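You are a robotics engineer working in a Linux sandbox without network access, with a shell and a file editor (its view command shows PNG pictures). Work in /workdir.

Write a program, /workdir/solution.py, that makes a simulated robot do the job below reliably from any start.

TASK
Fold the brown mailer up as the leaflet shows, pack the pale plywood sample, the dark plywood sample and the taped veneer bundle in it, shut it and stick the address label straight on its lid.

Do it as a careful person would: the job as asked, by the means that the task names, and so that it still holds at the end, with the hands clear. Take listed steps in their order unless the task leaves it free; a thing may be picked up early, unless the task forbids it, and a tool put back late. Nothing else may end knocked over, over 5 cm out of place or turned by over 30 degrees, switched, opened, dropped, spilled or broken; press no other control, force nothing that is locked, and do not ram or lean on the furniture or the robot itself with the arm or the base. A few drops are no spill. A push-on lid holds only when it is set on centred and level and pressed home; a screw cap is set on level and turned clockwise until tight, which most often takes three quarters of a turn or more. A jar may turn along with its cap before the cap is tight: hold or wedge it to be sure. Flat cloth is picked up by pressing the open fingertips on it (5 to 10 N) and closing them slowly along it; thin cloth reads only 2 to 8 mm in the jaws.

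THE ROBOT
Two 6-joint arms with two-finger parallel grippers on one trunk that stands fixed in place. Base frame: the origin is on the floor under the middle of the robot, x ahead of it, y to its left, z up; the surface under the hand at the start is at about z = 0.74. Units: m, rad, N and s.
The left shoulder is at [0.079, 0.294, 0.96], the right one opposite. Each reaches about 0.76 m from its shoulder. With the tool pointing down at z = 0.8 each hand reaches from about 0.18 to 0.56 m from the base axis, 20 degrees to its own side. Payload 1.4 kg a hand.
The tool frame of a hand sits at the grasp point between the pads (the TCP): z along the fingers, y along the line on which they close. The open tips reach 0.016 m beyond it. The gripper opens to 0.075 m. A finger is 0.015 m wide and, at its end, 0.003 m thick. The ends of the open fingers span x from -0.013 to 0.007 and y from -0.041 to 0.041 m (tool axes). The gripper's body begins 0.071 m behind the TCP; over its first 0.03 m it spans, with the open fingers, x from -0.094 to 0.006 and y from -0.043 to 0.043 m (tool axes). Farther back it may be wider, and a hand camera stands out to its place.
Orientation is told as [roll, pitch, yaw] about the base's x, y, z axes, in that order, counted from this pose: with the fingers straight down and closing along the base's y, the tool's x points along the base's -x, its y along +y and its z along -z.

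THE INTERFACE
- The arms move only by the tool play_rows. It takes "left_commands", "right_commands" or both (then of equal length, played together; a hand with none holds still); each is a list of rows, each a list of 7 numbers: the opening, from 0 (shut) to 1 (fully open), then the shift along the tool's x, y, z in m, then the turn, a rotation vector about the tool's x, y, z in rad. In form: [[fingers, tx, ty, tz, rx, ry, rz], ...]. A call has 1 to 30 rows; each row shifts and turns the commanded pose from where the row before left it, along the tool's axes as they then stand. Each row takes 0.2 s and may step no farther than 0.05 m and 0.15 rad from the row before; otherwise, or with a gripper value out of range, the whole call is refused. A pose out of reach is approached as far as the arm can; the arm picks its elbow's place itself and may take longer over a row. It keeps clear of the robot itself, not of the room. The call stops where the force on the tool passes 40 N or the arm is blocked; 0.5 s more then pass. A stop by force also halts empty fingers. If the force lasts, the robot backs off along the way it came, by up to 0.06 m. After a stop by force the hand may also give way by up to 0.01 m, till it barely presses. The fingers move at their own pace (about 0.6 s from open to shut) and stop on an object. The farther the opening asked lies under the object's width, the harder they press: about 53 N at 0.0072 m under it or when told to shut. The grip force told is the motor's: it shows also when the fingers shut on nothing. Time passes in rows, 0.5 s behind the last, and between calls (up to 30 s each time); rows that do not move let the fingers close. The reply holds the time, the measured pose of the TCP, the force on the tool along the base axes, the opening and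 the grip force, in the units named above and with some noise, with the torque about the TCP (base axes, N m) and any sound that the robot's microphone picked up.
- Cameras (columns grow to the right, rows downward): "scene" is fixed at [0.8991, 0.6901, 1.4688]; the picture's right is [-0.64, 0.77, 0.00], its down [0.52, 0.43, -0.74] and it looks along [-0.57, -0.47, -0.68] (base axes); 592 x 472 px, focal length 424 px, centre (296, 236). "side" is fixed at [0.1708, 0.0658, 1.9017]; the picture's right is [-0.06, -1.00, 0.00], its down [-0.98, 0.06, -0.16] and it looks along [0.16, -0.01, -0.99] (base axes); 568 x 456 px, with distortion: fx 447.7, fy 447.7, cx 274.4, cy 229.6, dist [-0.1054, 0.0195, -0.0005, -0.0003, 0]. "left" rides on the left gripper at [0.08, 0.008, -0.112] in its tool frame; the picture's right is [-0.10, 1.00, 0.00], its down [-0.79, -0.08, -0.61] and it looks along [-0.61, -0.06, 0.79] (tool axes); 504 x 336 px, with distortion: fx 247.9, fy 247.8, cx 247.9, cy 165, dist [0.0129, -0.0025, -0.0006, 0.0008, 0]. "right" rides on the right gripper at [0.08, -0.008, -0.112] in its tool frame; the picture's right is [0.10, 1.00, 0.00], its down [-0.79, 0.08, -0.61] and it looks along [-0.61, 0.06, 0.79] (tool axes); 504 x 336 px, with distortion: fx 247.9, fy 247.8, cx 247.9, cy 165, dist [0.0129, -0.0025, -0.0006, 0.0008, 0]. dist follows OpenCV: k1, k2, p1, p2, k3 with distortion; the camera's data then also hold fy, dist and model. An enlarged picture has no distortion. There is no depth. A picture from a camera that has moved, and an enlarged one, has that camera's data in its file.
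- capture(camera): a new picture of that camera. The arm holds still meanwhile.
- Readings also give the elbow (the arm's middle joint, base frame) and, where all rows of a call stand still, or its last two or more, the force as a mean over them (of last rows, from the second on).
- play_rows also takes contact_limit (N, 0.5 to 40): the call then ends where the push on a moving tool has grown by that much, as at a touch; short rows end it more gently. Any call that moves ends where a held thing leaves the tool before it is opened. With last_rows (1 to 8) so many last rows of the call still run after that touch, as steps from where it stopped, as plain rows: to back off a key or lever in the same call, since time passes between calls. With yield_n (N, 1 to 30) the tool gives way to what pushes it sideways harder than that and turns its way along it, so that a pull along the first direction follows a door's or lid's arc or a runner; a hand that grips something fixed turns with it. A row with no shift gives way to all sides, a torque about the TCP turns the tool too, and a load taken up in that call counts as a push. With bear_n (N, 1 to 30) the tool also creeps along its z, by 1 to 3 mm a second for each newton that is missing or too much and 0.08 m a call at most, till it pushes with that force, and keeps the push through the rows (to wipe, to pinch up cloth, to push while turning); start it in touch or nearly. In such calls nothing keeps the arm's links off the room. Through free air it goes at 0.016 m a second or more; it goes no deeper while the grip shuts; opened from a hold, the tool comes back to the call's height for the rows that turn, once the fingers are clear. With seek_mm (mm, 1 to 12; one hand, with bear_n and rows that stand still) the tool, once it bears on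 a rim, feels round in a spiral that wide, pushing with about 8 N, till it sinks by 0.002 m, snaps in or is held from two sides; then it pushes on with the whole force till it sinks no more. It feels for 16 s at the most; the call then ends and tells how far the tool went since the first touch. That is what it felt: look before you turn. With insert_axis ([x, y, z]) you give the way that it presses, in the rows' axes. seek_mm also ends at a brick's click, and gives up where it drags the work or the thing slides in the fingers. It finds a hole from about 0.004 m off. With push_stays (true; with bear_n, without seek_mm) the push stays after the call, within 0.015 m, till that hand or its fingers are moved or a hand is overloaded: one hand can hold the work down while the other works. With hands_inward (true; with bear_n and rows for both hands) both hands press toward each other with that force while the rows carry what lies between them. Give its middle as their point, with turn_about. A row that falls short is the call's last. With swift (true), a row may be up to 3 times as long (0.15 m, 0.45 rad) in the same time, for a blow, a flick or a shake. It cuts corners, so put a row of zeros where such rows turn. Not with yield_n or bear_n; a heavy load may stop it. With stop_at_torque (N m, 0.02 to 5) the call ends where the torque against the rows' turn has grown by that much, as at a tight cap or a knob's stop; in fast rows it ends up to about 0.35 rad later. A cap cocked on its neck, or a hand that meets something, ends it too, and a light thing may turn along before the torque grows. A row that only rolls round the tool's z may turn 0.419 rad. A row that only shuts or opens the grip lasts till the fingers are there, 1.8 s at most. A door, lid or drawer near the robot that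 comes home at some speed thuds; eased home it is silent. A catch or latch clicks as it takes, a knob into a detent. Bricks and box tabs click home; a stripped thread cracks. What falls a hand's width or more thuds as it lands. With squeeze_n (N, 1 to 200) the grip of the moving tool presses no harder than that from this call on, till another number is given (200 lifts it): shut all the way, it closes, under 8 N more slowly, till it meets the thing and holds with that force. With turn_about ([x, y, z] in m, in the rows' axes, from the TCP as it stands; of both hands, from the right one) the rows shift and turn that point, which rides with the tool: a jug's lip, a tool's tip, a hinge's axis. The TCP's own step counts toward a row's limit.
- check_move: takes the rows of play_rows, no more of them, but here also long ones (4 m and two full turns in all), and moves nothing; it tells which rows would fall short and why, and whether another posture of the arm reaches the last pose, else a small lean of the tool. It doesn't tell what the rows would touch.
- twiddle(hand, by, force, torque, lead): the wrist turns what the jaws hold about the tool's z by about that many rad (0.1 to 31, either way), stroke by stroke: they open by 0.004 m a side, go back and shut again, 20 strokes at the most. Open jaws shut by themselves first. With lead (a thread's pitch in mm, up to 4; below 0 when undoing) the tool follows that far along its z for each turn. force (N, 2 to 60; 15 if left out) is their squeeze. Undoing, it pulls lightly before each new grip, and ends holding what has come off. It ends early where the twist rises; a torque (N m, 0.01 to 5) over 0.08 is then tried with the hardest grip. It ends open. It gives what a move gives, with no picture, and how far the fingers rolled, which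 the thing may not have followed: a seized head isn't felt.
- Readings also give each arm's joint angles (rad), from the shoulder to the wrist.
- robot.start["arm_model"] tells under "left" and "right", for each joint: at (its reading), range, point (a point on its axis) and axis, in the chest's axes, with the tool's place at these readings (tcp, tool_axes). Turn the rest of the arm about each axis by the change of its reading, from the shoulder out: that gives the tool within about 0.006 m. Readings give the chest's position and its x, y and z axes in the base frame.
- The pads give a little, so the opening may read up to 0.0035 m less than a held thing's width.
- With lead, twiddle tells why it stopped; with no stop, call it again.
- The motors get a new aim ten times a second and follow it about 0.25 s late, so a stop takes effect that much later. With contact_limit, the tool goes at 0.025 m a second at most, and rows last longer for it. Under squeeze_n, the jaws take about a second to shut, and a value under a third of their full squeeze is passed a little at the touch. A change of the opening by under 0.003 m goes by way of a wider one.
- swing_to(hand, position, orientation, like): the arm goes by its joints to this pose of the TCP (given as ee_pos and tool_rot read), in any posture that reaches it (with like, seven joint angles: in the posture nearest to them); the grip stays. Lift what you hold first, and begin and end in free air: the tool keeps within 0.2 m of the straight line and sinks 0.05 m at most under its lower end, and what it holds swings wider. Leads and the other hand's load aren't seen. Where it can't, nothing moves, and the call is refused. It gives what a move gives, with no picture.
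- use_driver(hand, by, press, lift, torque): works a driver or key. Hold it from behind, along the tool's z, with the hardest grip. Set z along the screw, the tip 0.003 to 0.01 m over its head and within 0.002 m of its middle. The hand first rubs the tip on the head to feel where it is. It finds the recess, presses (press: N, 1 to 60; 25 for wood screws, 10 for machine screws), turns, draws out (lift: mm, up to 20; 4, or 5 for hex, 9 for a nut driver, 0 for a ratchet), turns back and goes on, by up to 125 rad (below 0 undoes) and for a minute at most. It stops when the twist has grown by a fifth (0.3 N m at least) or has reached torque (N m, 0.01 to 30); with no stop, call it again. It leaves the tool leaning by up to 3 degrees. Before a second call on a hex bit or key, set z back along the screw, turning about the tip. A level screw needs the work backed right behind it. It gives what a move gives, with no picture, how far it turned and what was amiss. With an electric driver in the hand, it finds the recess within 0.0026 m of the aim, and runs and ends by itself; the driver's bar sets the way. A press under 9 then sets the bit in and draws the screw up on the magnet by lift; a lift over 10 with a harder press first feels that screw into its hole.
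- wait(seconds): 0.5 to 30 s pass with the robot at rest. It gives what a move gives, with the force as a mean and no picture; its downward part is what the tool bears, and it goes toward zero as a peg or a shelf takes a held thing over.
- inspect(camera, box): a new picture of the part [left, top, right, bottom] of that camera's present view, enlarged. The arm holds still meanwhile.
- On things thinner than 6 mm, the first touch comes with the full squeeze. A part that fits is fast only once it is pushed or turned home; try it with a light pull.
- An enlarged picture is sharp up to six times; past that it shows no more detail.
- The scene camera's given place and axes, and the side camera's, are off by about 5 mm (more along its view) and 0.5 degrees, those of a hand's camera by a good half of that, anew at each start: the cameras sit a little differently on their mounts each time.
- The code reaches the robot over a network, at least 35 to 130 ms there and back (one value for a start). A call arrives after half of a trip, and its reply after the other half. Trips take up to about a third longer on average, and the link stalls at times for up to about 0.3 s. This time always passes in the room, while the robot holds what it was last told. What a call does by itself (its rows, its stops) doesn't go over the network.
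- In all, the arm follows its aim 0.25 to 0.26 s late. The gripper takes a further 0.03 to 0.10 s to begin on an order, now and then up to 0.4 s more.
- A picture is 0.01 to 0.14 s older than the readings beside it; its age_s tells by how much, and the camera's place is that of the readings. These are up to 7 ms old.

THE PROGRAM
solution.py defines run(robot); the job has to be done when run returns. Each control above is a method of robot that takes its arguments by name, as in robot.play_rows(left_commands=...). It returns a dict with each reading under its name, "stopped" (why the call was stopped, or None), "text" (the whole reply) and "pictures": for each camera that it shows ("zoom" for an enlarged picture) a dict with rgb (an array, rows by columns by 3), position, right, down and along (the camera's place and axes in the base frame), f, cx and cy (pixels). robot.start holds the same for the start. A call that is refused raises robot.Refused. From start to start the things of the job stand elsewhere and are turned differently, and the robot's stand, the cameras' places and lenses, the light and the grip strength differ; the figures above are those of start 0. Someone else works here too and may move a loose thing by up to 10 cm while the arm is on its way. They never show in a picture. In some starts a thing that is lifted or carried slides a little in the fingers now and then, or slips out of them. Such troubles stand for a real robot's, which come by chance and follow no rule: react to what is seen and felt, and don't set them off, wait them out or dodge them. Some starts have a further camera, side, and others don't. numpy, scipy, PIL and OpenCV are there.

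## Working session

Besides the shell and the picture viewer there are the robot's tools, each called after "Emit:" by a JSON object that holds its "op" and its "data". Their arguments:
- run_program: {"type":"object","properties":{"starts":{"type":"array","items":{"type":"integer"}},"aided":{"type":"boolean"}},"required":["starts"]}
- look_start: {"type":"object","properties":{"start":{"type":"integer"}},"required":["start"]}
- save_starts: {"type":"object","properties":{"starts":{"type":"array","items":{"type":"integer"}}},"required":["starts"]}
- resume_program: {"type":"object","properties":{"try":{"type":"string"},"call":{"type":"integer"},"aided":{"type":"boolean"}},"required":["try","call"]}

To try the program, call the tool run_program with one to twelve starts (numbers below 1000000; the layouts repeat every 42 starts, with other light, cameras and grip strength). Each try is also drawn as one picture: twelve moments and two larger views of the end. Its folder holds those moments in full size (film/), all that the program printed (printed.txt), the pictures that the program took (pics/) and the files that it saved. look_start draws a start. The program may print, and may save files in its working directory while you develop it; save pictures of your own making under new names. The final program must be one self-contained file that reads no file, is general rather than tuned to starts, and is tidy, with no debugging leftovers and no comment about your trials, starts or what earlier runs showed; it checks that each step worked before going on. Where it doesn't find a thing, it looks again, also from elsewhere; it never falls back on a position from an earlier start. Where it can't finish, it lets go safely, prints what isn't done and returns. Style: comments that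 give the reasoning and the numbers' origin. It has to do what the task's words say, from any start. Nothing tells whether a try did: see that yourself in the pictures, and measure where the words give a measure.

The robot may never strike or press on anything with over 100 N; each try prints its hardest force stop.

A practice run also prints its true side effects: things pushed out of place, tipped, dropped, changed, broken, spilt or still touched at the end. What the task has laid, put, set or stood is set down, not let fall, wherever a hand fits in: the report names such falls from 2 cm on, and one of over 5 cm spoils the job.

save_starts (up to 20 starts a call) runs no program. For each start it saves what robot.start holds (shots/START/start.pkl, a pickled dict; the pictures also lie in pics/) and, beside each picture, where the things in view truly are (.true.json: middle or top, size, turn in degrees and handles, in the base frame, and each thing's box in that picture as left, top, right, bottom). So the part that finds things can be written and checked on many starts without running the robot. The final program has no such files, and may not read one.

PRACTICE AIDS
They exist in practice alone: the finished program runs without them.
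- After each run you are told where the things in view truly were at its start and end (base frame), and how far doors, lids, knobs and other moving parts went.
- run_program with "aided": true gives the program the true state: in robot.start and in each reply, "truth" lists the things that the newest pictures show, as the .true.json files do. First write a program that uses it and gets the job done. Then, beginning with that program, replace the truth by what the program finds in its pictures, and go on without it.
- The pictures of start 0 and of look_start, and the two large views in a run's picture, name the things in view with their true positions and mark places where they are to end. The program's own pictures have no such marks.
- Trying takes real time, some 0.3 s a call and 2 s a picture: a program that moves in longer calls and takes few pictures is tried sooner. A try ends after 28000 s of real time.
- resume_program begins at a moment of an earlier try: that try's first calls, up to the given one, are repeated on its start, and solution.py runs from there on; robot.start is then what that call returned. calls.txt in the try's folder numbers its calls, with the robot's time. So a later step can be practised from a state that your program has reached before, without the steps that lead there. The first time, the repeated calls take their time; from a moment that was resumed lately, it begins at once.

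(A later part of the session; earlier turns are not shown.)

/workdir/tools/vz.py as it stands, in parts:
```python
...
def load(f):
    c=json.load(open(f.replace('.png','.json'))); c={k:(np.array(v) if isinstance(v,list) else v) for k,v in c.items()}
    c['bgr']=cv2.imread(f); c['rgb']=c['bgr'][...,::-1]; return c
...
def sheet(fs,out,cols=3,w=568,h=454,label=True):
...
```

```bash
cd /workdir && ls runs | tail -4; cat runs/03[5-8]*/log.txt; python3 - <<'E'
import pickle,glob,sys,cv2,numpy as np
sys.path.insert(0,'tools'); from vz import sheet
ims=[]
for d in sorted(glob.glob('runs/03[5-8]*')):
    D=pickle.load(open(d+'/cal.pkl','rb')); print(len(D),[x[0] for x in D[:3]],{k:(v if k!='rgb' else v.shape) for k,v in D[-1][1].items()} if not ims else '')
    ims+=[np.ascontiguousarray(D[i][1]['rgb'][...,::-1]) for i in(0,5,14,28,40)]
sheet(ims,'view/s.png',5,380,270)
E
```

```text
035_start117
035_start159
035_start33
035_start75
46 ['scene', 'side', 'left'] {'position': array([ 0.4294, -0.3006,  0.8848]), 'right': array([-0.82  ,  0.3205,  0.4743]), 'down': array([ 0.4864, -0.0468,  0.8725]), 'along': array([ 0.3019,  0.9461, -0.1175]), 'f': 247.9, 'cx': 247.9, 'cy': 165.0, 'fy': 247.8, 'dist': array([ 0.0129, -0.0025, -0.0006,  0.0008,  0.    ]), 'model': 'radial', 'age_s': 0.113, 'rgb': (336, 504, 3)}
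46 ['scene', 'side', 'left'] 
46 ['scene', 'side', 'left'] 
46 ['scene', 'side', 'left'] 
```

View /workdir/view/s.png

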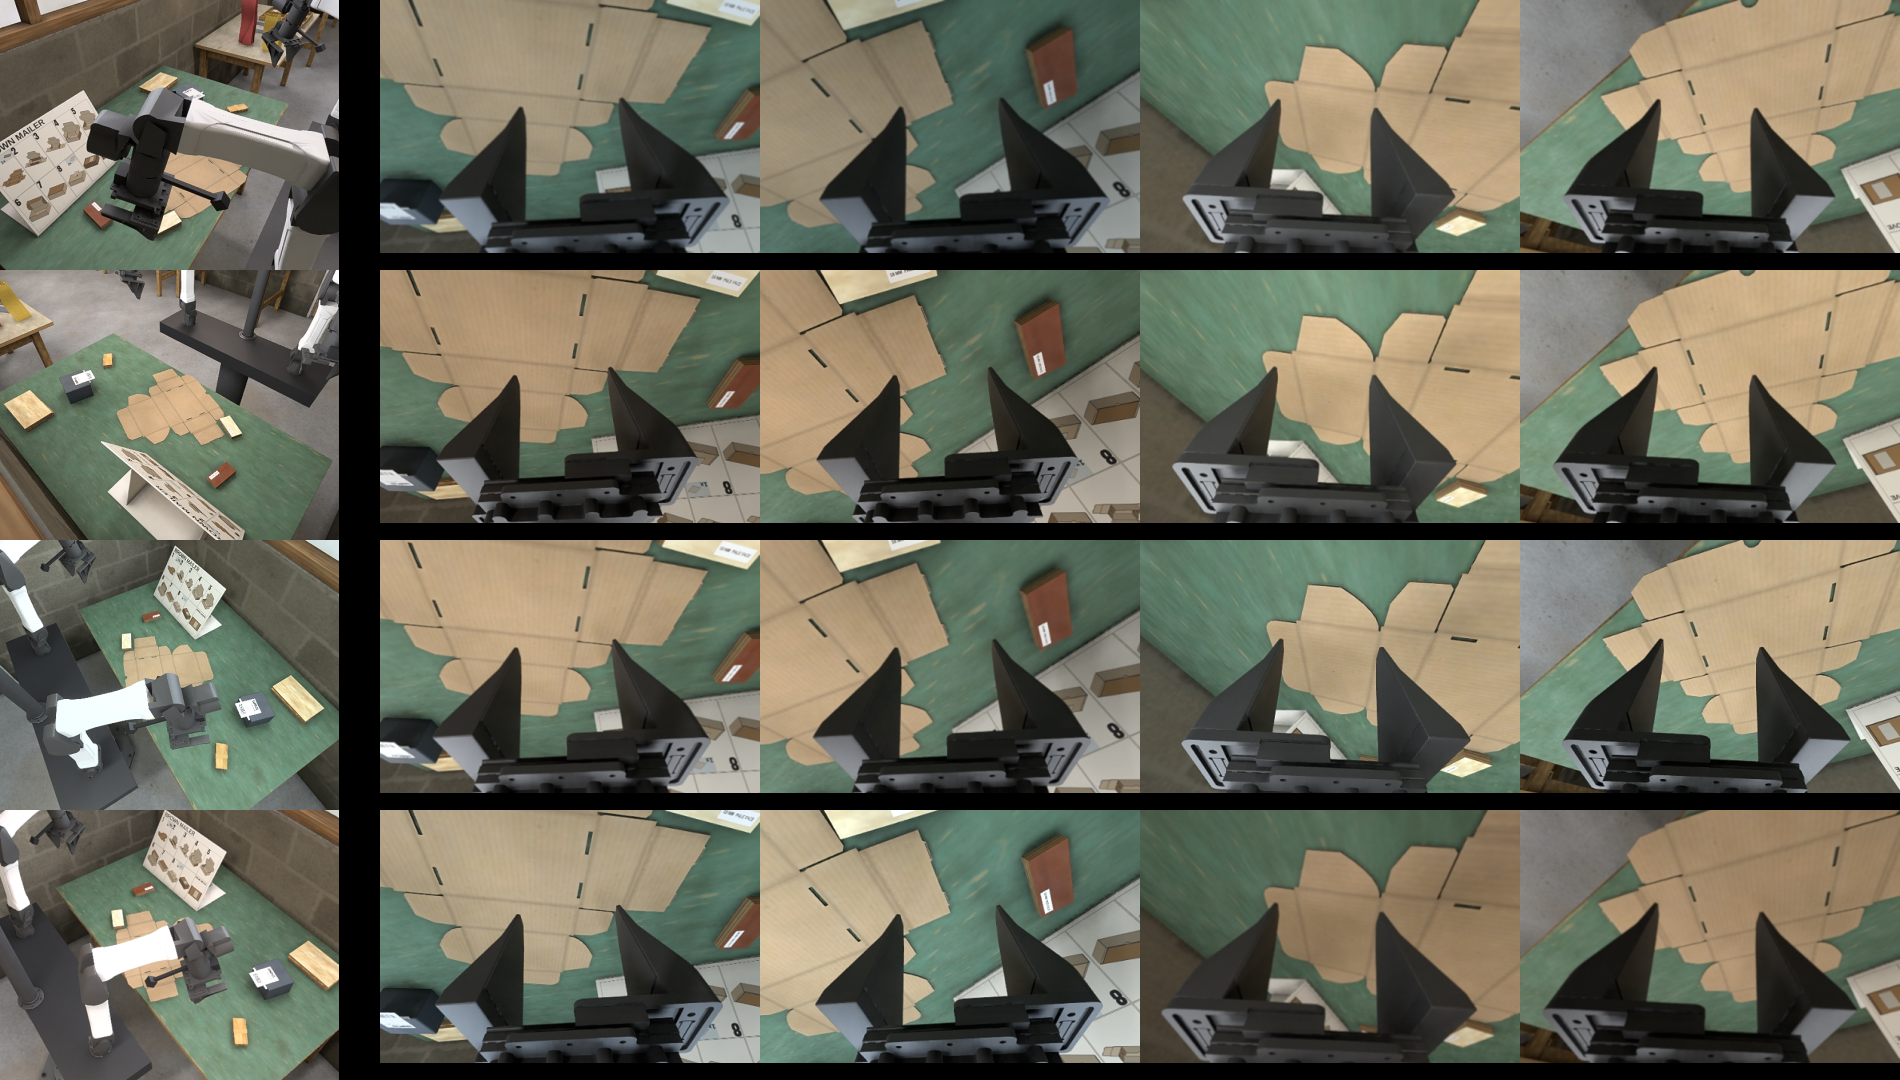

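```bash
cd /workdir; ls; ls src tools runs | head -150
```

```text
pics
runs
shots
solution.py
src
start0
tools
view
runs:
004_start0
005_start6
006_start0
007_start0
007_start4
007_start8
008_start35
009_start11
010_start41
011_start41
012_start41
013_start41
014_start41
015_start11
015_start34
016_start11
017_start41
018_start41
019_start41
020_start41
021_start41
022_start41
023_start41
024_start41
025_start41
026_start41
027_start41
028_start41
029_start41
030_start41
031_start11
032_start39
033_start39
034_start33
035_start117
035_start159
035_start33
035_start75

src:
dev.py
geo.py
kin.py
lib.py
lib_v1.py
ops.py
ops_v1.py
x0.py
x1.py
x2.py
x3.py
x4.py
x5.py
xc.py

tools:
dry.py
last.sh
lay.py
layouts.pkl
mk.py
off.py
parts.py
pl.py
plan.py
rec.py
summ.py
vz.py
```

```bash
cd /workdir; cat src/lib.py; cat src/geo.py
```

```text
import numpy as np, cv2, time, pickle, os
from scipy.spatial.transform import Rotation as Rot
np.set_printoptions(precision=1,suppress=True,linewidth=200)
A=np.array; rad=np.radians; deg=np.degrees; norm=np.linalg.norm
LOG=open('log.txt','w'); REC=open('rec.pkl','wb')
def log(*a): print(*a,file=LOG,flush=True)
def unit(v): v=A(v,float); return v/norm(v)
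def expm(v): return cv2.Rodrigues(A(v,float))[0]
def logm(R): return Rot.from_matrix(R).as_rotvec()
def rot(ax,d): return expm(unit(ax)*rad(d))
def frame(z,x):
    z=unit(z); x=unit(A(x,float)-z*(z@A(x,float))); return np.stack([x,np.cross(z,x),z],1)
def dirv(tilt,az): return A([np.sin(rad(tilt))*np.cos(rad(az)),np.sin(rad(tilt))*np.sin(rad(az)),-np.cos(rad(tilt))])
def aim(tilt,az,roll=0):
    """tool pointing toward az, tilt from straight down; roll 0 has the camera underneath/behind, +90 on the left of the pointing way"""
    return frame(dirv(tilt,az),dirv(tilt-90,az))@rot(Z,roll)
X,Y,Z=np.eye(3)
TIP=A([-3.,0,16]); KJ=A([80,80,80,10,10,10.]); DEAD=rad([.24,.68,.42,.3,.4,.4]); TABLE=740.
LIM=A([[-2.583,3.019],[-1.536,2.059],[.035,3.054],[-1.536,1.536],[.035,3.107],[-2.059,2.059]])
LEFT,RIGHT=-1,1; NAME={LEFT:'left',RIGHT:'right'}
L1,L2,L3,KINK,WRIST=264.,252.3,73.5,.2405,A([44.,0,167.])
class Short(Exception): pass
def fk(h,q):
    az=h*q[0]; er=A([np.cos(az),np.sin(az),0]); et=np.cross(Z,er); d=lambda a:er*np.sin(a)+Z*np.cos(a); ph=q[1]+q[2]+q[3]
    p0=A([60,-300*h,960.]); p1=p0+20*er; p2=p1+L1*d(q[1]); p3=p2+L2*d(q[1]+q[2]-KINK); w=p3+L3*d(ph); n=d(ph-np.pi/2)
    R=expm(-h*n*(q[4]-np.pi/2))@np.stack([-n,et,d(ph)],1)@expm(h*q[5]*Z)
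    return w+R@WRIST,R,A([p0,p1,p2,p3,w,w]),A([h*Z,et,et,et,-h*n,h*R[:,2]])
def ik(h,p,R):
    """joint angles for poses p[...,3], R[...,3,3] and the least distance to a joint's end (below 0: out of reach)"""
    w=p-R@WRIST-[60,-300*h,960]; az=np.arctan2(w[...,1],w[...,0]); er=np.stack([np.cos(az),np.sin(az),0*az],-1); et=np.cross(Z,er)
    dot=lambda a,b:(a*b).sum(-1); x,z=R[...,0],R[...,2]
    be=np.arcsin(np.clip(dot(z,et),-1,1)); ph=np.arctan2(dot(z,er),z[...,2])%(2*np.pi)
    n=-er*np.cos(ph)[...,None]+Z*np.sin(ph)[...,None]; ro=np.arctan2(dot(x,np.cross(n,z)),-dot(x,n))
    r=dot(w,er)-20-L3*np.sin(ph); u=w[...,2]-L3*np.cos(ph); c=(r*r+u*u-L1*L1-L2*L2)/(2*L1*L2); e=np.arccos(np.clip(c,-1,1))
    q2=np.arctan2(r,u)-np.arctan2(L2*np.sin(e),L1+L2*np.cos(e)); q=np.stack([h*az,q2,e+KINK,ph-q2-e-KINK,np.pi/2-h*be,h*ro],-1)
    return q,np.minimum(np.minimum(q-LIM[:,0],LIM[:,1]-q).min(-1),2*(.97-c))
class G:
    """goal of a hand: tool point pt at p with axes R (box frame), opening g in mm, pressing with F"""
    def __init__(s,p,R,g=0,F=(0,0,0),pt=TIP): s.p=A(p,float); s.R=R; s.g=g; s.F=A(F,float); s.pt=A(pt,float)
    def but(s,**k):
        d=dict(p=s.p,R=s.R,g=s.g,F=s.F,pt=s.pt); d.update(k); return G(**d)
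    def by(s,*d,**k): return s.but(p=s.p+A(d),**k)
    def side(s,h):
        if h==RIGHT: return s
        m=A([-1,1,1]); t=A([1,-1,1]); return G(s.p*m,m[:,None]*s.R*t,s.g,s.F*m,s.pt*t)
class Arm:
    def __init__(s,h,start): s.h=h; s.read(start); s.g=s.opening; s.rest()
    def read(s,l):
        n=NAME[s.h]; s.qm=np.delete(A(l[n+'_joint angles']),2); s.opening=l[n+'_opening']*1000; s.force=A(l[n+'_force']); s.grip=l[n+'_grasp_force']
    def rest(s): s.q=s.qm.copy(); s.qc=s.qm.copy(); s.F=np.zeros(3); s.play=np.zeros(6); s.pt=TIP
    def state(s): return {k:getattr(s,k) for k in('q','qc','F','play','pt','g')}
class Rig:
    def __init__(s,robot):
        s.r=robot; s.last=robot.start; s.arm={h:Arm(h,robot.start) for h in NAME}; s.th={}; s.ang={}
        s.cams=dict(robot.start['pictures'])
        if CMD:
            for h in NAME: s.arm[h].__dict__.update(CMD[h])
            s.th,s.ang=CMD['th'],CMD['ang']; s.set(*CMD['box'])
        s.truth()
    def truth(s):
        for t in s.last.get('truth',[]):
            s.th[t['name']]=t
            if 'now' in t: s.ang[''.join(w[0] for w in t['name'].split()[2:])]=t['now']
    def box(s):
        m=s.th['brown mailer']; s.set(m['centre'][0]*1000,m['centre'][1]*1000,m['yaw'])
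    def set(s,x,y,yaw): s.c=A([x,y,TABLE]); s.yaw=yaw; s.M=rot(Z,yaw)
    def at(s,h,pt=TIP):
        p,R,_,_=fk(h,s.arm[h].qm); return s.M.T@(p+R@pt-s.c)
    def axes(s,h): return s.M.T@fk(h,s.arm[h].qm)[1]
    def goal(s,h,pt=TIP):
        a=s.arm[h]; p,R,_,_=fk(h,a.q); return G(s.M.T@(p+R@pt-s.c),s.M.T@R,a.g,s.M.T@a.F,pt)
    def need(s,h):
        """the further force that would bring the tool point to its goal"""
        a=s.arm[h]; p,R,O,W=fk(h,a.q); J=np.cross(W,p+R@a.pt-O); C=J.T@(J/KJ[:,None])/1000+1.5*np.eye(3)
        return s.M.T@np.linalg.solve(C,s.M@(s.goal(h,a.pt).p-s.at(h,a.pt)))
    def go(s,T,v=40,tag='',hold=0,w=0.12,rows=1,**k):
        T={h:(g if isinstance(g,list) else [g]) for h,g in T.items()}
        seq={h:[] for h in T}; cur={h:s.arm[h].state() for h in T}
        for i in range(max(map(len,T.values()))):
            n=rows; leg={}
            for h,gs in T.items():
                g=gs[min(i,len(gs)-1)]; c=cur[h]; p,R,_,_=fk(h,c['q']); p=p+R@g.pt
                dp=s.c+s.M@g.p-p; dr=logm(R.T@s.M@g.R); dF=s.M@g.F-c['F']; leg[h]=(g,p,R,dp,dr,dF,c['F'],c['g'],c['pt'])
                n=max(n,int(np.ceil(max(norm(dp)/v,norm(dr)/w,norm(dF)/5)-1e-3)))
            for h,(g,p,R,dp,dr,dF,F0,g0,pt0) in leg.items():
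                for j in range(1,n+1):
                    u=j/n; c=cur[h]; Q=R@expm(dr*u); P=p+dp*u; q,m=ik(h,P-Q@g.pt,Q)
                    if m<-.03: raise Short(f'{tag} {h} ik {deg(m):.0f} leg {i} {deg(q).round()}')
                    _,_,O,W=fk(h,q); F=F0+dF*u; play=np.clip(c['play']+2*(q-c['q']),-DEAD,DEAD)
                    qc=np.clip(q+play+np.cross(W,P+Q@(pt0-g.pt)*(1-u)-O)@F/1000/KJ,LIM[:,0]+.01,LIM[:,1]-.01)
                    cur[h]=dict(q=q,qc=qc,F=F,play=play,pt=g.pt,g=g0+(g.g-g0)*u); seq[h].append(cur[h])
        for h in seq: seq[h]+=[seq[h][-1]]*hold
        if s.play(seq,tag,**k)=='again': s.go({h:g[-1] for h,g in T.items()},v=v,tag=tag,hold=hold,w=w,**k)
    def joints(s,Q,g=None,tag=''):
        n=int(max(np.abs(q-s.arm[h].q).max() for h,q in Q.items())/.1)+1; seq={}
        for h,q in Q.items():
            a=s.arm[h]; play=np.clip(a.play+2*(q-a.q),-DEAD,DEAD)
            seq[h]=[dict(q=a.q+(q-a.q)*j/n,qc=a.q+(q-a.q)*j/n+play,F=np.zeros(3),play=play,pt=TIP,g=a.g if g is None else g) for j in range(1,n+1)]
        s.play(seq,tag)
    def play(s,seq,tag,**k):
        T=seq; h=list(T)[0]
        steps=[]; prev={h:s.arm[h].state() for h in T}
        for i in range(len(seq[h])):
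            ends={h:(fk(h,prev[h]['qc']),fk(h,seq[h][i]['qc'])) for h in T}
            n=int(np.ceil(max(max(norm(b[0]-a[0])/48,norm(logm(a[1].T@b[1]))/.145,1e-3) for a,b in ends.values())))
            for j in range(1,n+1): steps.append({h:dict(seq[h][i],qc=prev[h]['qc']+(seq[h][i]['qc']-prev[h]['qc'])*j/n) for h in T})
            prev={h:seq[h][i] for h in T}
        for i in range(0,len(steps),30):
            kw={NAME[h]+'_commands':[] for h in T}
            for st in steps[i:i+30]:
                for h,c in st.items():
                    a=s.arm[h]; p,R,_,_=fk(h,a.qc); p1,R1,_,_=fk(h,c['qc']); a.__dict__.update(c)
                    kw[NAME[h]+'_commands'].append([float(np.clip(c['g']/75,0,1)),*(R.T@(p1-p)/1000),*logm(R.T@R1)])
            s.last=s.r.play_rows(**kw,**k); s.truth()
            for a in s.arm.values(): a.read(s.last)
            extra=[l for l in s.last['text'].split('\n') if len(l)>100 or not l.startswith(('t:','left_','right_','chest','left joints','right joints','stops so far'))]
            if extra: log('   !!',' | '.join(extra)[:400])
            reset=any('commanded pose is now' in l for l in extra)
            if reset:
                for h in s.arm: s.arm[h].rest()
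            pickle.dump((tag,{**{h:a.state() for h,a in s.arm.items()},'th':s.th,'ang':s.ang,'box':(*s.c[:2],s.yaw)},{a:b for a,b in s.last.items() if a!='pictures'}),REC); REC.flush()
            if reset:
                if 'held thing' in s.last['stopped']: return 'again'
                s.show(tag,T); raise Short('stopped')
            if any('reach' in l for l in extra): s.show(tag,T); raise Short('short')
        if tag: s.show(tag,T)
    def follow(s,h,goals,cap=5,tags=None,**k):
        dF=np.zeros(3)
        for i,g in enumerate(goals):
            s.go({h:g.but(F=g.F+dF)},tag=f'{tags}{i}' if tags else '',**k); dF=dF+.7*s.need(h); dF*=min(1,cap/norm(dF))
    def show(s,tag='',T=(LEFT,RIGHT)):
        o=f"{tag} {s.last['t']}"; f=lambda v:' '.join(f'{x:.0f}' for x in v)
        for h in T:
            a=s.arm[h]; t=s.at(h,a.pt)
            o+=f" {NAME[h][0].upper()}[{f(t)}] d[{f(t-s.goal(h,a.pt).p)}] F[{f(s.M.T@a.force)}]"+(f" o{a.opening:.0f}" if a.opening>.5 else '')
        if 'brown mailer' in s.th:
            m=s.th['brown mailer']; t=f" box[{f(s.M.T@(A(m['centre'])*1000-s.c))}]{m['yaw']-s.yaw:.0f}/{m['tilt']}".replace('-0','0')
            if t!=getattr(s,'bt',''): o+=t
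            s.bt=t
        old=getattr(s,'shown',{}); log(o.replace('-0','0'),' '.join(f'{k}={v:.0f}' for k,v in sorted(s.ang.items()) if abs(v-old.get(k,0))>1.9))
        s.shown={k:(v if abs(v-old.get(k,0))>1.9 else old.get(k,0)) for k,v in s.ang.items()}
    def zoom(s,cam,p=(0,0,30),w=400):
        if cam not in s.cams: s.cams.update(s.r.capture(camera=cam)['pictures'])
        c=s.cams[cam]; d=(s.c+s.M@A(p,float))/1000-c['position']; z=d@c['along']; u=A([c['cx'],c['cy']])+c['f']*A([d@c['right'],d@c['down']])/z
        h=w/1000*c['f']/z/2; H,Wd=c['rgb'].shape[:2]
        s.last=s.r.inspect(camera=cam,box=[max(0,int(u[0]-h)),max(0,int(u[1]-h*.8)),min(Wd,int(u[0]+h)),min(H,int(u[1]+h*.8))]); s.truth()
# ---- blank model (mm, box frame; origin on the table under the middle of the base) ----
def _mirror(half): return half+[(-x,y) for x,y in half[::-1]]
def _arc(cx,cy,r,a,b,n=4): return [(cx+r*np.cos(t),cy+r*np.sin(t)) for t in rad(np.linspace(a,b,n))]
PANELS={
 'base':(None,None,None,_mirror([(103.3,-61.5),(103.3,61.5)])),
 'fw':('base',(0,-61.5),(0,-1),_mirror([(0,-114.6),(7.8,-117.8),(11,-125.6),(101.2,-125.6),(101.2,-61.5)])[:-1]),
 'bw':('base',(0,61.5),(0,1),_mirror([(101.2,61.5),(101.2,124.3)])),
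 'l':('bw',(0,124.3),(0,1),_mirror([(93.4,124.3),(93.4,244.2)])),
 'tf':('l',(0,244.2),(0,1),_mirror([(88.2,244.2)]+_arc(65.2,280.2,23,0,90))),
}
for _n,_s in (('r',1),('l',-1)):
    _m=lambda P,t=1:[(_s*x,t*y) for x,y in P]
    _ear=[(100,66),(154.6,66),(158.6,70),(158.6,107.6),(133.4,121.2),(100,123.6)]
    PANELS[_n+'fe']=('fw',(_s*100,0),(_s,0),_m(_ear,-1))
    PANELS[_n+'be']=('bw',(_s*100,0),(_s,0),_m(_ear))
    PANELS[_n+'ow']=('base',(_s*103.3,0),(_s,0),_m([(103.3,-63.2),(166.3,-63.2),(166.3,63.2),(103.3,63.2)]))
    PANELS[_n+'wt']=(_n+'ow',(_s*166.3,0),(_s,0),_m([(166.3,-59),(173.1,-59),(173.1,59),(166.3,59)]))
    PANELS[_n+'iw']=(_n+'wt',(_s*173.1,0),(_s,0),_m([(173.1,-58.8),(235.8,-56.2),(235.8,56.2),(173.1,58.8)]))
    PANELS[_n+'lw']=('l',(_s*92,0),(_s,0),_m([(92,238.8),(147,220),(147,178.8),(132.6,155.6),(120.6,140.8),(110.6,133.6),(100.6,129.6),(92,128.4)]))
def fold(ang):
    """rotation and shift that take each flat panel's points to where they are at these crease angles"""
    T={}
    for n,(par,at,out,_) in PANELS.items():
        if par is None: T[n]=(np.eye(3),np.zeros(3)); continue
        h=A([at[0],at[1],1.5]); R=rot([out[1],-out[0],0],ang.get(n,0)); Rp,tp=T[par]
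        T[n]=(Rp@R,Rp@(h-R@h)+tp)
    return T
def on(ang,n,x,y,z=1.5): R,t=fold(ang)[n]; return R@A([x,y,z])+t
```

```bash
cd /workdir; cat src/ops.py; cat src/x4.py; cat src/xc.py; cat tools/mk.py; cat tools/last.sh; cat tools/vz.py
```

```text
def arc(n,th,x,r,off=0,ang=None):
    """point r from the hinge of wall n (front/back), x along it, off outside its outer face; and the inward normal"""
    R,t=fold(dict(ang or {},**{n:th}))[n]; s=-1 if n=='fw' else 1
    return R@A([x,s*(61.5+r),-off])+t,R[:,2]
def moment(th,k): return k*rad(min(th,0.36*th+10))*1000
class Side:
    """steps are written for the right hand working on the box's right half; for the left hand they are mirrored"""
    def __init__(s,b,h): s.b=b; s.h=h; s.n='r' if h==RIGHT else 'l'
    def m(s,g): return [a.side(s.h) for a in g] if isinstance(g,list) else g.side(s.h)
    def go(s,W=None,H=None,**k): s.b.go({h:s.m(g) for h,g in((s.h,W),(-s.h,H)) if g is not None},**k)
    def follow(s,W,**k): s.b.follow(s.h,s.m(W),**k)
    def at(s,pt=TIP,hand=1): return s.b.at(s.h*hand,pt*[1,s.h,1])*[s.h,1,1]
    def goal(s,pt=TIP,hand=1): return s.m(s.b.goal(s.h*hand,pt*[1,s.h,1]))
    def opening(s,hand=1): return s.b.arm[s.h*hand].opening
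    def zoom(s,p=(0,0,30),w=400,cam='scene'): s.b.zoom(cam,A(p)*[s.h,1,1],w)
    def touch(s,g,hand=1,f=2,tag='touch'):
        k='W' if hand>0 else 'H'; s.go(**{k:g.by(0,0,20)}); s.go(**{k:g.by(0,0,-3,F=[0,0,-f])},v=8,tag=tag)
        return g.but(p=[*g.p[:2],s.at(g.pt,hand)[2]])
    def hold(s,g,N=25):
        s.go(H=[g.by(0,0,90),g.by(0,0,20)]); g=s.touch(g,-1); g=g.but(F=[0,0,-N]); s.go(H=g,tag='hold'); return g
    def unhold(s): g=s.goal(hand=-1); s.go(H=[g.but(F=[0,0,0]),g.by(0,0,90,F=[0,0,0])])
PARK=G([230,-60,170],aim(10,150,0),0)
def pinch(S,x=62,beta=25,top=24,press=22):
    R0=aim(beta,180,0); RR=lambda t:rot(-X,t)@R0
    S.go(G([x,-88,80],RR(-3),75)); g=S.touch(G([x,-88,3],RR(-3),75)); g=g.but(F=[0,0,-press]); S.go(g,tag='press')
    S.go(g.but(g=45),hold=1,squeeze_n=12,tag='close'); o=S.opening()
    pA=TIP+Y*np.sign(R0[1,1])*(o/2+1.5); p=S.at(pA); p0=g.p+g.R@(pA-TIP); p[:2]=p0[:2]; g=G(p,RR(1),45,g.F,pA)
    S.go(g,rows=5); g=g.but(R=RR(top)); S.go(g,w=.028,tag='tilt'); return g
def front(S,extra=6,be=20):
    b=S.b; x=60; b.box(); P=Side(b,-S.h)
    def RR(t): return rot(X,t)@aim(be,180,0)
    pB=TIP-Y*np.sign(RR(0)[1,1])*15
    S.go(G([x+30,-150,80],RR(32),30,pt=pB)); g=pinch(P)
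    S.go([G([x,-145,40],RR(32),30,pt=pB),G([x,-140,12],RR(32),30,pt=pB)],v=20); S.go(G([x,-110,13],RR(32),30,pt=pB),v=8,tag='under'); S.zoom((0,-90,20),350)
    H=G([-60,28,3],aim(30,10,0),0)
    P.go([g.but(F=[0,0,-3]),g.by(0,5,12,g=75,F=[0,0,0]),g.by(0,20,70,g=75,F=[0,0,0])],v=25,tag='off',squeeze_n=200); S.hold(H); gs=[]
    for th in(30,45,60,80,100,120,135,142):
        p,n=arc('fw',th,x,50,np.interp(th,[30,55],[6,0])); t=np.interp(th,[100,140],[32,20]); r=arc('fw',th,x,0)[0]-p
        gs.append(G(p,RR(t),30,n*moment(th,.45)/53+unit(r)*np.interp(th,[45,70],[2,0]),pB))
    gs.append(gs[-1].but(F=gs[-1].F-extra*Z)); S.follow(gs,v=8,tags='fw',cap=4)
    S.go([G(arc('fw',th,x,50)[0],RR(25),30,pt=pB) for th in(130,100,70,55)]+[G([x,-110,100],RR(0),30,pt=pB)],v=20,tag='back'); S.unhold()
def take(S,x=-45):
    """the holding hand takes the front wall"""
    b=S.b; b.box(); p,n=arc('fw',b.ang['fw'],x,28,-1.5); u=np.cross(n,X)*-1; u*=np.sign(u[2])
    g=G(p,frame(-u+.25*X,-X),40); S.go(H=[g.but(p=p+80*u),g.but(p=p+40*u)]); S.go(H=g,v=15); g=g.but(g=0); S.go(H=g,rows=3,hold=3,tag='take'); return g
def turned(g,R,c,d=(0,0,0)): return g.but(p=A(c)+R@(g.p-A(c))+A(d),R=R@g.R)
def drop(S,g):
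    S.go(H=g,v=12); S.go(H=g.but(g=40),rows=2,hold=1); S.go(H=g.but(g=40,p=g.p-70*g.R[:,2]),tag='drop')
def move(S,x,y,yaw):
    b=S.b; g=take(S); d=b.M.T@(A([x,y,TABLE])-b.c); m=[S.h,1,1]
    S.go(H=turned(g,rot(Z,(yaw-b.yaw)*S.h),(0,0,0),d*m).by(0,0,3),v=15,w=.06,tag='move'); b.set(x,y,yaw); return g
def back(S,g,extra=6):
    b=S.b; RR=lambda t,az:aim(t,az,90)
    S.go(G([190,160,110],RR(45,188)),turned(g,rot(X,5),(0,-61.5,0),(0,0,75)),v=25,tag='ramp'); S.zoom((50,100,30),450)
    S.go([G([170,155,40],RR(50,188)),G([160,155,16],RR(52,188)),G([115,155,16],RR(52,188)),G([85,155,32],RR(55,188))],v=15,tag='under'); S.zoom((50,100,30),450)
    S.go(G([80,150,42],RR(55,188)),g,v=12); drop(S,g); S.zoom((50,100,30),450); S.hold(G([5,-12,3],aim(36,10,0))); S.zoom((50,100,30),450)
    gs=[]
    for th,r,tilt,az in((33,92,55,190),(48,80,55,190),(62,60,55,192),(80,54,52,195),(100,54,48,195),(120,54,42,195),(135,54,35,190),(142,54,32,190)):
        p,n=arc('bw',th,75,r,5); gs.append(G(p,RR(tilt,az),0,n*moment(th,.5)/r))
    S.follow(gs[:3],v=8,tags='bw',cap=4); S.zoom((50,50,80),450)
    gs.append(gs[-1].but(F=gs[-1].F-extra*Z)); S.follow(gs[3:],v=8,tags='bW',cap=5); S.zoom((50,50,80),450)
    S.go([G(arc('bw',th,75,52,5)[0],RR(50,195)) for th in(120,90,60)]+[G([190,110,50],RR(50,190))],v=20,tag='back')
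def earpt(n,w,ph,r,s,off):
    """right ear of wall n (at w): point r from its hinge, s up, off outside its outer face, and its inward normal"""
    k=-1 if n=='fw' else 1; e='r'+n[0]+'e'; R,t=fold({n:w,e:ph})[e]; return R@A([100+r,k*(61.5+s),-off])+t,R[:,2]
def front_ear(S,extra=2):
    b=S.b; w=b.ang['fw']; e0=b.ang[S.n+'fe']; R=aim(22,180,0); gs=[]
    p,_=earpt('fw',w,e0,42,32,22); S.go([G(p+70*Z,R),G(p,R)],v=25,tag='ear')
    for ph in(0,30,60,90,120,145,165,178):
        p,n=earpt('fw',w,ph,40,32,np.interp(ph,[0,90,170],[7,12,7])); gs.append(G(p,R,0,n*moment(ph,.145)/42))
    gs.append(gs[-1].but(F=gs[-1].F+extra*n)); S.follow(gs,v=10,tags='fe',cap=3); S.zoom((50,-50,40),300)
    p=earpt('fw',w,150,42,32,10)[0]; S.go([G(p,R),G(p+[-15,10,70],R)],v=15,tag='back')
def back_ear(S,extra=2):
    b=S.b; w=b.ang['bw']; e0=b.ang[S.n+'be']; gs=[]
    p,_=earpt('bw',w,e0,48,30,22); R=aim(48,188,90); S.go([G(p+[35,0,15],R),G(p,R)],v=25,tag='ear')
    for ph in(0,30,60,90,120,145,165,178):
        p,n=earpt('bw',w,ph,np.interp(ph,[0,90],[48,42]),30,np.interp(ph,[0,90,170],[6,6,4])); R=aim(np.interp(ph,[30,150],[48,35]),np.interp(ph,[30,150],[188,125]),np.interp(ph,[30,150],[90,10]))
        gs.append(G(p,R,0,n*moment(ph,.145)/44))
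    gs.append(gs[-1].but(F=gs[-1].F+extra*n)); S.follow(gs,v=10,tags='be',cap=3); S.zoom((50,50,40),300)
    p=earpt('bw',w,150,42,30,10)[0]; S.go([G(p,R),G(p+[-15,-25,70],R)],v=15,tag='back')
def run(robot):
    b=Rig(robot); R,L=Side(b,RIGHT),Side(b,LEFT)
    try:
        front(L); R.go(G([200,0,150],aim(20,180,0)))
        g=move(R,420,-10,-120)
        back(R,g); R.unhold(); b.box(); R.hold(G([-60,0,3],aim(30,20,0)),20); back_ear(R); front_ear(R); R.zoom((0,0,60),500)
    except Short as e: log('FAIL',e); R.zoom((0,0,60),500)
Q={-1: [[0.483, 0.614, 1.464, 0.915, 1.688, 0.688], [0.42, 0.776, 1.403, 0.795, 1.56, 0.37], [0.561, 0.878, 1.193, 0.882, 1.59, 0.498], [0.499, 0.81, 1.081, 1.097, 1.592, 0.347], [0.73, 0.773, 1.029, 1.179, 1.683, 0.455], [0.641, 0.743, 1.323, 0.828, 1.372, 0.023], [0.563, 0.544, 1.569, 0.764, 1.544, -0.298], [0.663, 0.398, 1.626, 0.981, 1.711, -0.08], [0.313, 0.413, 1.75, 0.874, 1.636, 0.344], [0.413, 0.531, 1.699, 0.673, 1.314, 0.845], [0.287, 0.817, 1.324, 0.736, 1.158, -0.261], [0.335, 0.869, 1.076, 1.11, 1.517, -0.141], [0.266, 0.924, 0.975, 1.129, 1.716, -0.337], [0.316, 0.75, 1.466, 0.854, 1.621, -1.116], [0.471, 0.87, 1.004, 1.251, 1.5, -1.484], [0.06, 0.964, 0.746, 1.294, 0.919, -0.849], [0.155, 0.413, 1.952, 0.605, 1.149, -1.669], [0.125, 0.075, 2.531, 0.038, 0.88, -1.22], [0.511, 0.15, 2.661, -0.465, 1.291, -1.347], [0.551, 0.262, 2.367, -0.32, 2.12, -0.774], [0.692, 0.393, 1.832, 0.513, 1.983, -0.433], [0.569, 0.13, 2.056, 0.414, 1.299, -0.495]], 1: [[0.432, 0.529, 1.621, 0.86, 1.587, 0.241], [0.458, 0.45, 1.608, 0.885, 1.501, -0.232], [0.469, 0.601, 1.451, 0.962, 1.57, -0.503], [0.532, 0.67, 1.563, 0.814, 1.601, -0.962], [0.303, 0.803, 1.211, 0.838, 1.63, -0.883], [0.154, 0.683, 1.481, 0.682, 1.223, -1.404], [0.585, 0.737, 1.4, 0.89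, 1.445, -1.528], [0.4, 0.26, 1.826, 0.848, 1.547, -1.516], [0.313, 0.457, 1.922, 0.46, 1.309, -1.288], [0.115, 0.403, 1.936, 0.746, 1.157, -1.838], [0.132, 0.563, 1.812, 0.155, 1.233, -0.71], [0.206, 0.109, 2.21, 0.377, 1.037, 0.249], [0.362, 0.351, 2.183, 0.306, 0.76, 0.245], [0.01, 0.17, 2.14, 0.718, 0.974, 0.139], [0.18, 0.267, 1.962, 0.616, 1.237, 0.446], [0.149, 0.128, 1.979, 0.925, 1.49, 0.478], [0.632, 0.522, 1.54, 1.065, 1.608, 1.268], [0.696, 0.861, 1.191, 0.992, 1.581, 1.348], [0.799, 0.528, 1.636, 0.662, 1.906, 1.067], [0.398, 0.123, 2.457, -0.133, 1.519, 0.941], [0.536, -0.152, 2.32, 0.702, 1.661, -0.844], [0.052, 0.798, 1.312, 1.061, 0.673, -0.858]]}

def run(robot):
    b=Rig(robot); b.box(); park=A([-.35,.1,1.3,1.5,1.57,0]); mid=A([.4,.3,1.4,1.3,1.57,.3]); D=[]
    def shot(cam):
        r=robot.capture(camera=cam); D.append((cam,r['pictures'][cam],{k:v for k,v in r.items() if k not in('pictures','text')},{h:a.state() for h,a in b.arm.items()}))
    try:
        b.joints({h:park for h in NAME},75); shot('scene')
        if 'side' in robot.start['pictures']: shot('side')
        for h in NAME:
            b.joints({h:mid})
            for q in Q[h]: b.joints({h:A(q)}); shot(NAME[h])
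            b.joints({h:mid}); b.joints({h:park})
    except Short as e: log(e)
    pickle.dump(D,open('cal.pkl','wb'))
# mk.py EXP [RUN CALL]: builds solution.py from lib.py + geo.py + ops.py + EXP; with RUN CALL embeds the commanded state at that call
import sys,pickle,glob,base64
pre='ARM=%r\nCMD=None\n'%pickle.load(open('/workdir/shots/41/start.pkl','rb'))['arm_model']
if len(sys.argv)>2:
    d=sorted(glob.glob(f'/workdir/runs/{sys.argv[2]}*'))[0]; n=int(sys.argv[3])
    t=float([l for l in open(d+'/calls.txt') if l.split()[0]==str(n)][0].split()[1])
    f=open(d+'/rec.pkl','rb'); best=None
    try:
        while 1:
            r=pickle.load(f)
            if r[2]['t']<=t+0.06: best=r
    except EOFError: pass
    print('resume after',best[0],best[2]['t']); pre+='import pickle,base64\nCMD=pickle.loads(base64.b64decode(%r))\n'%base64.b64encode(pickle.dumps(best[1]))
open('/workdir/solution.py','w').write(pre+''.join(open(f'/workdir/src/{n}.py').read() for n in('lib','geo','ops',sys.argv[1])))
#!/bin/bash
# last.sh [pattern slice cols w] : log and pictures of the newest run
cd /workdir; d=$(ls -d runs/* | tail -1); n=$(basename $d); echo $n; cat $d/log.txt; python3 tools/vz.py $n "${1}" "${2:-:}" "${3:-4}" "${4:-400}"
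import cv2,numpy as np,json,glob,sys
def load(f):
    c=json.load(open(f.replace('.png','.json'))); c={k:(np.array(v) if isinstance(v,list) else v) for k,v in c.items()}
    c['bgr']=cv2.imread(f); c['rgb']=c['bgr'][...,::-1]; return c
def proj(c,P):
    d=np.array(P,float)-c['position']; z=d@c['along']; x=d@c['right']/z; y=d@c['down']/z
    if 'dist' in c:
        k=c['dist']; r2=x*x+y*y; f=1+k[0]*r2+k[1]*r2*r2
        x,y=x*f+2*k[2]*x*y+k[3]*(r2+2*x*x),y*f+k[2]*(r2+2*y*y)+2*k[3]*x*y
    return np.stack([c['cx']+c['f']*x,c['cy']+c.get('fy',c['f'])*y],-1)
def sheet(fs,out,cols=3,w=568,h=454,label=True):
    ims=[]
    for f in fs:
        i=cv2.imread(f) if isinstance(f,str) else f
        s=min(w/i.shape[1],h/i.shape[0]); i=cv2.resize(i,None,fx=s,fy=s,interpolation=cv2.INTER_CUBIC if s>1 else cv2.INTER_AREA)
        o=np.zeros((h,w,3),np.uint8); o[:i.shape[0],:i.shape[1]]=i[:h,:w]
        if label and isinstance(f,str): cv2.putText(o,f.split('/')[-1][:-4],(4,16),0,0.55,(0,255,255),2)
        ims.append(o)
    while len(ims)%cols: ims.append(np.zeros((h,w,3),np.uint8))
    cv2.imwrite(out,np.vstack([np.hstack(ims[i:i+cols]) for i in range(0,len(ims),cols)]))
if __name__=='__main__':
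    # vz.py run pattern [from to] [cols] [w]
    d=sorted(glob.glob(f'/workdir/runs/{sys.argv[1]}*'))[0]
    fs=sorted(glob.glob(f'{d}/pics/*{sys.argv[2]}*.png'))
    fs=[f for f in fs if not f.split('/')[-1].startswith('000')]
    a=sys.argv[3] if len(sys.argv)>3 else ':'
    fs=eval(f'fs[{a}]') if ':' in a else [fs[int(i)] for i in a.split(',')]
    cols=int(sys.argv[4]) if len(sys.argv)>4 else 3; w=int(sys.argv[5]) if len(sys.argv)>5 else 500
    print(len(fs)); fs and sheet(fs,'/workdir/view/s.png',cols,w,int(w*0.8))
```

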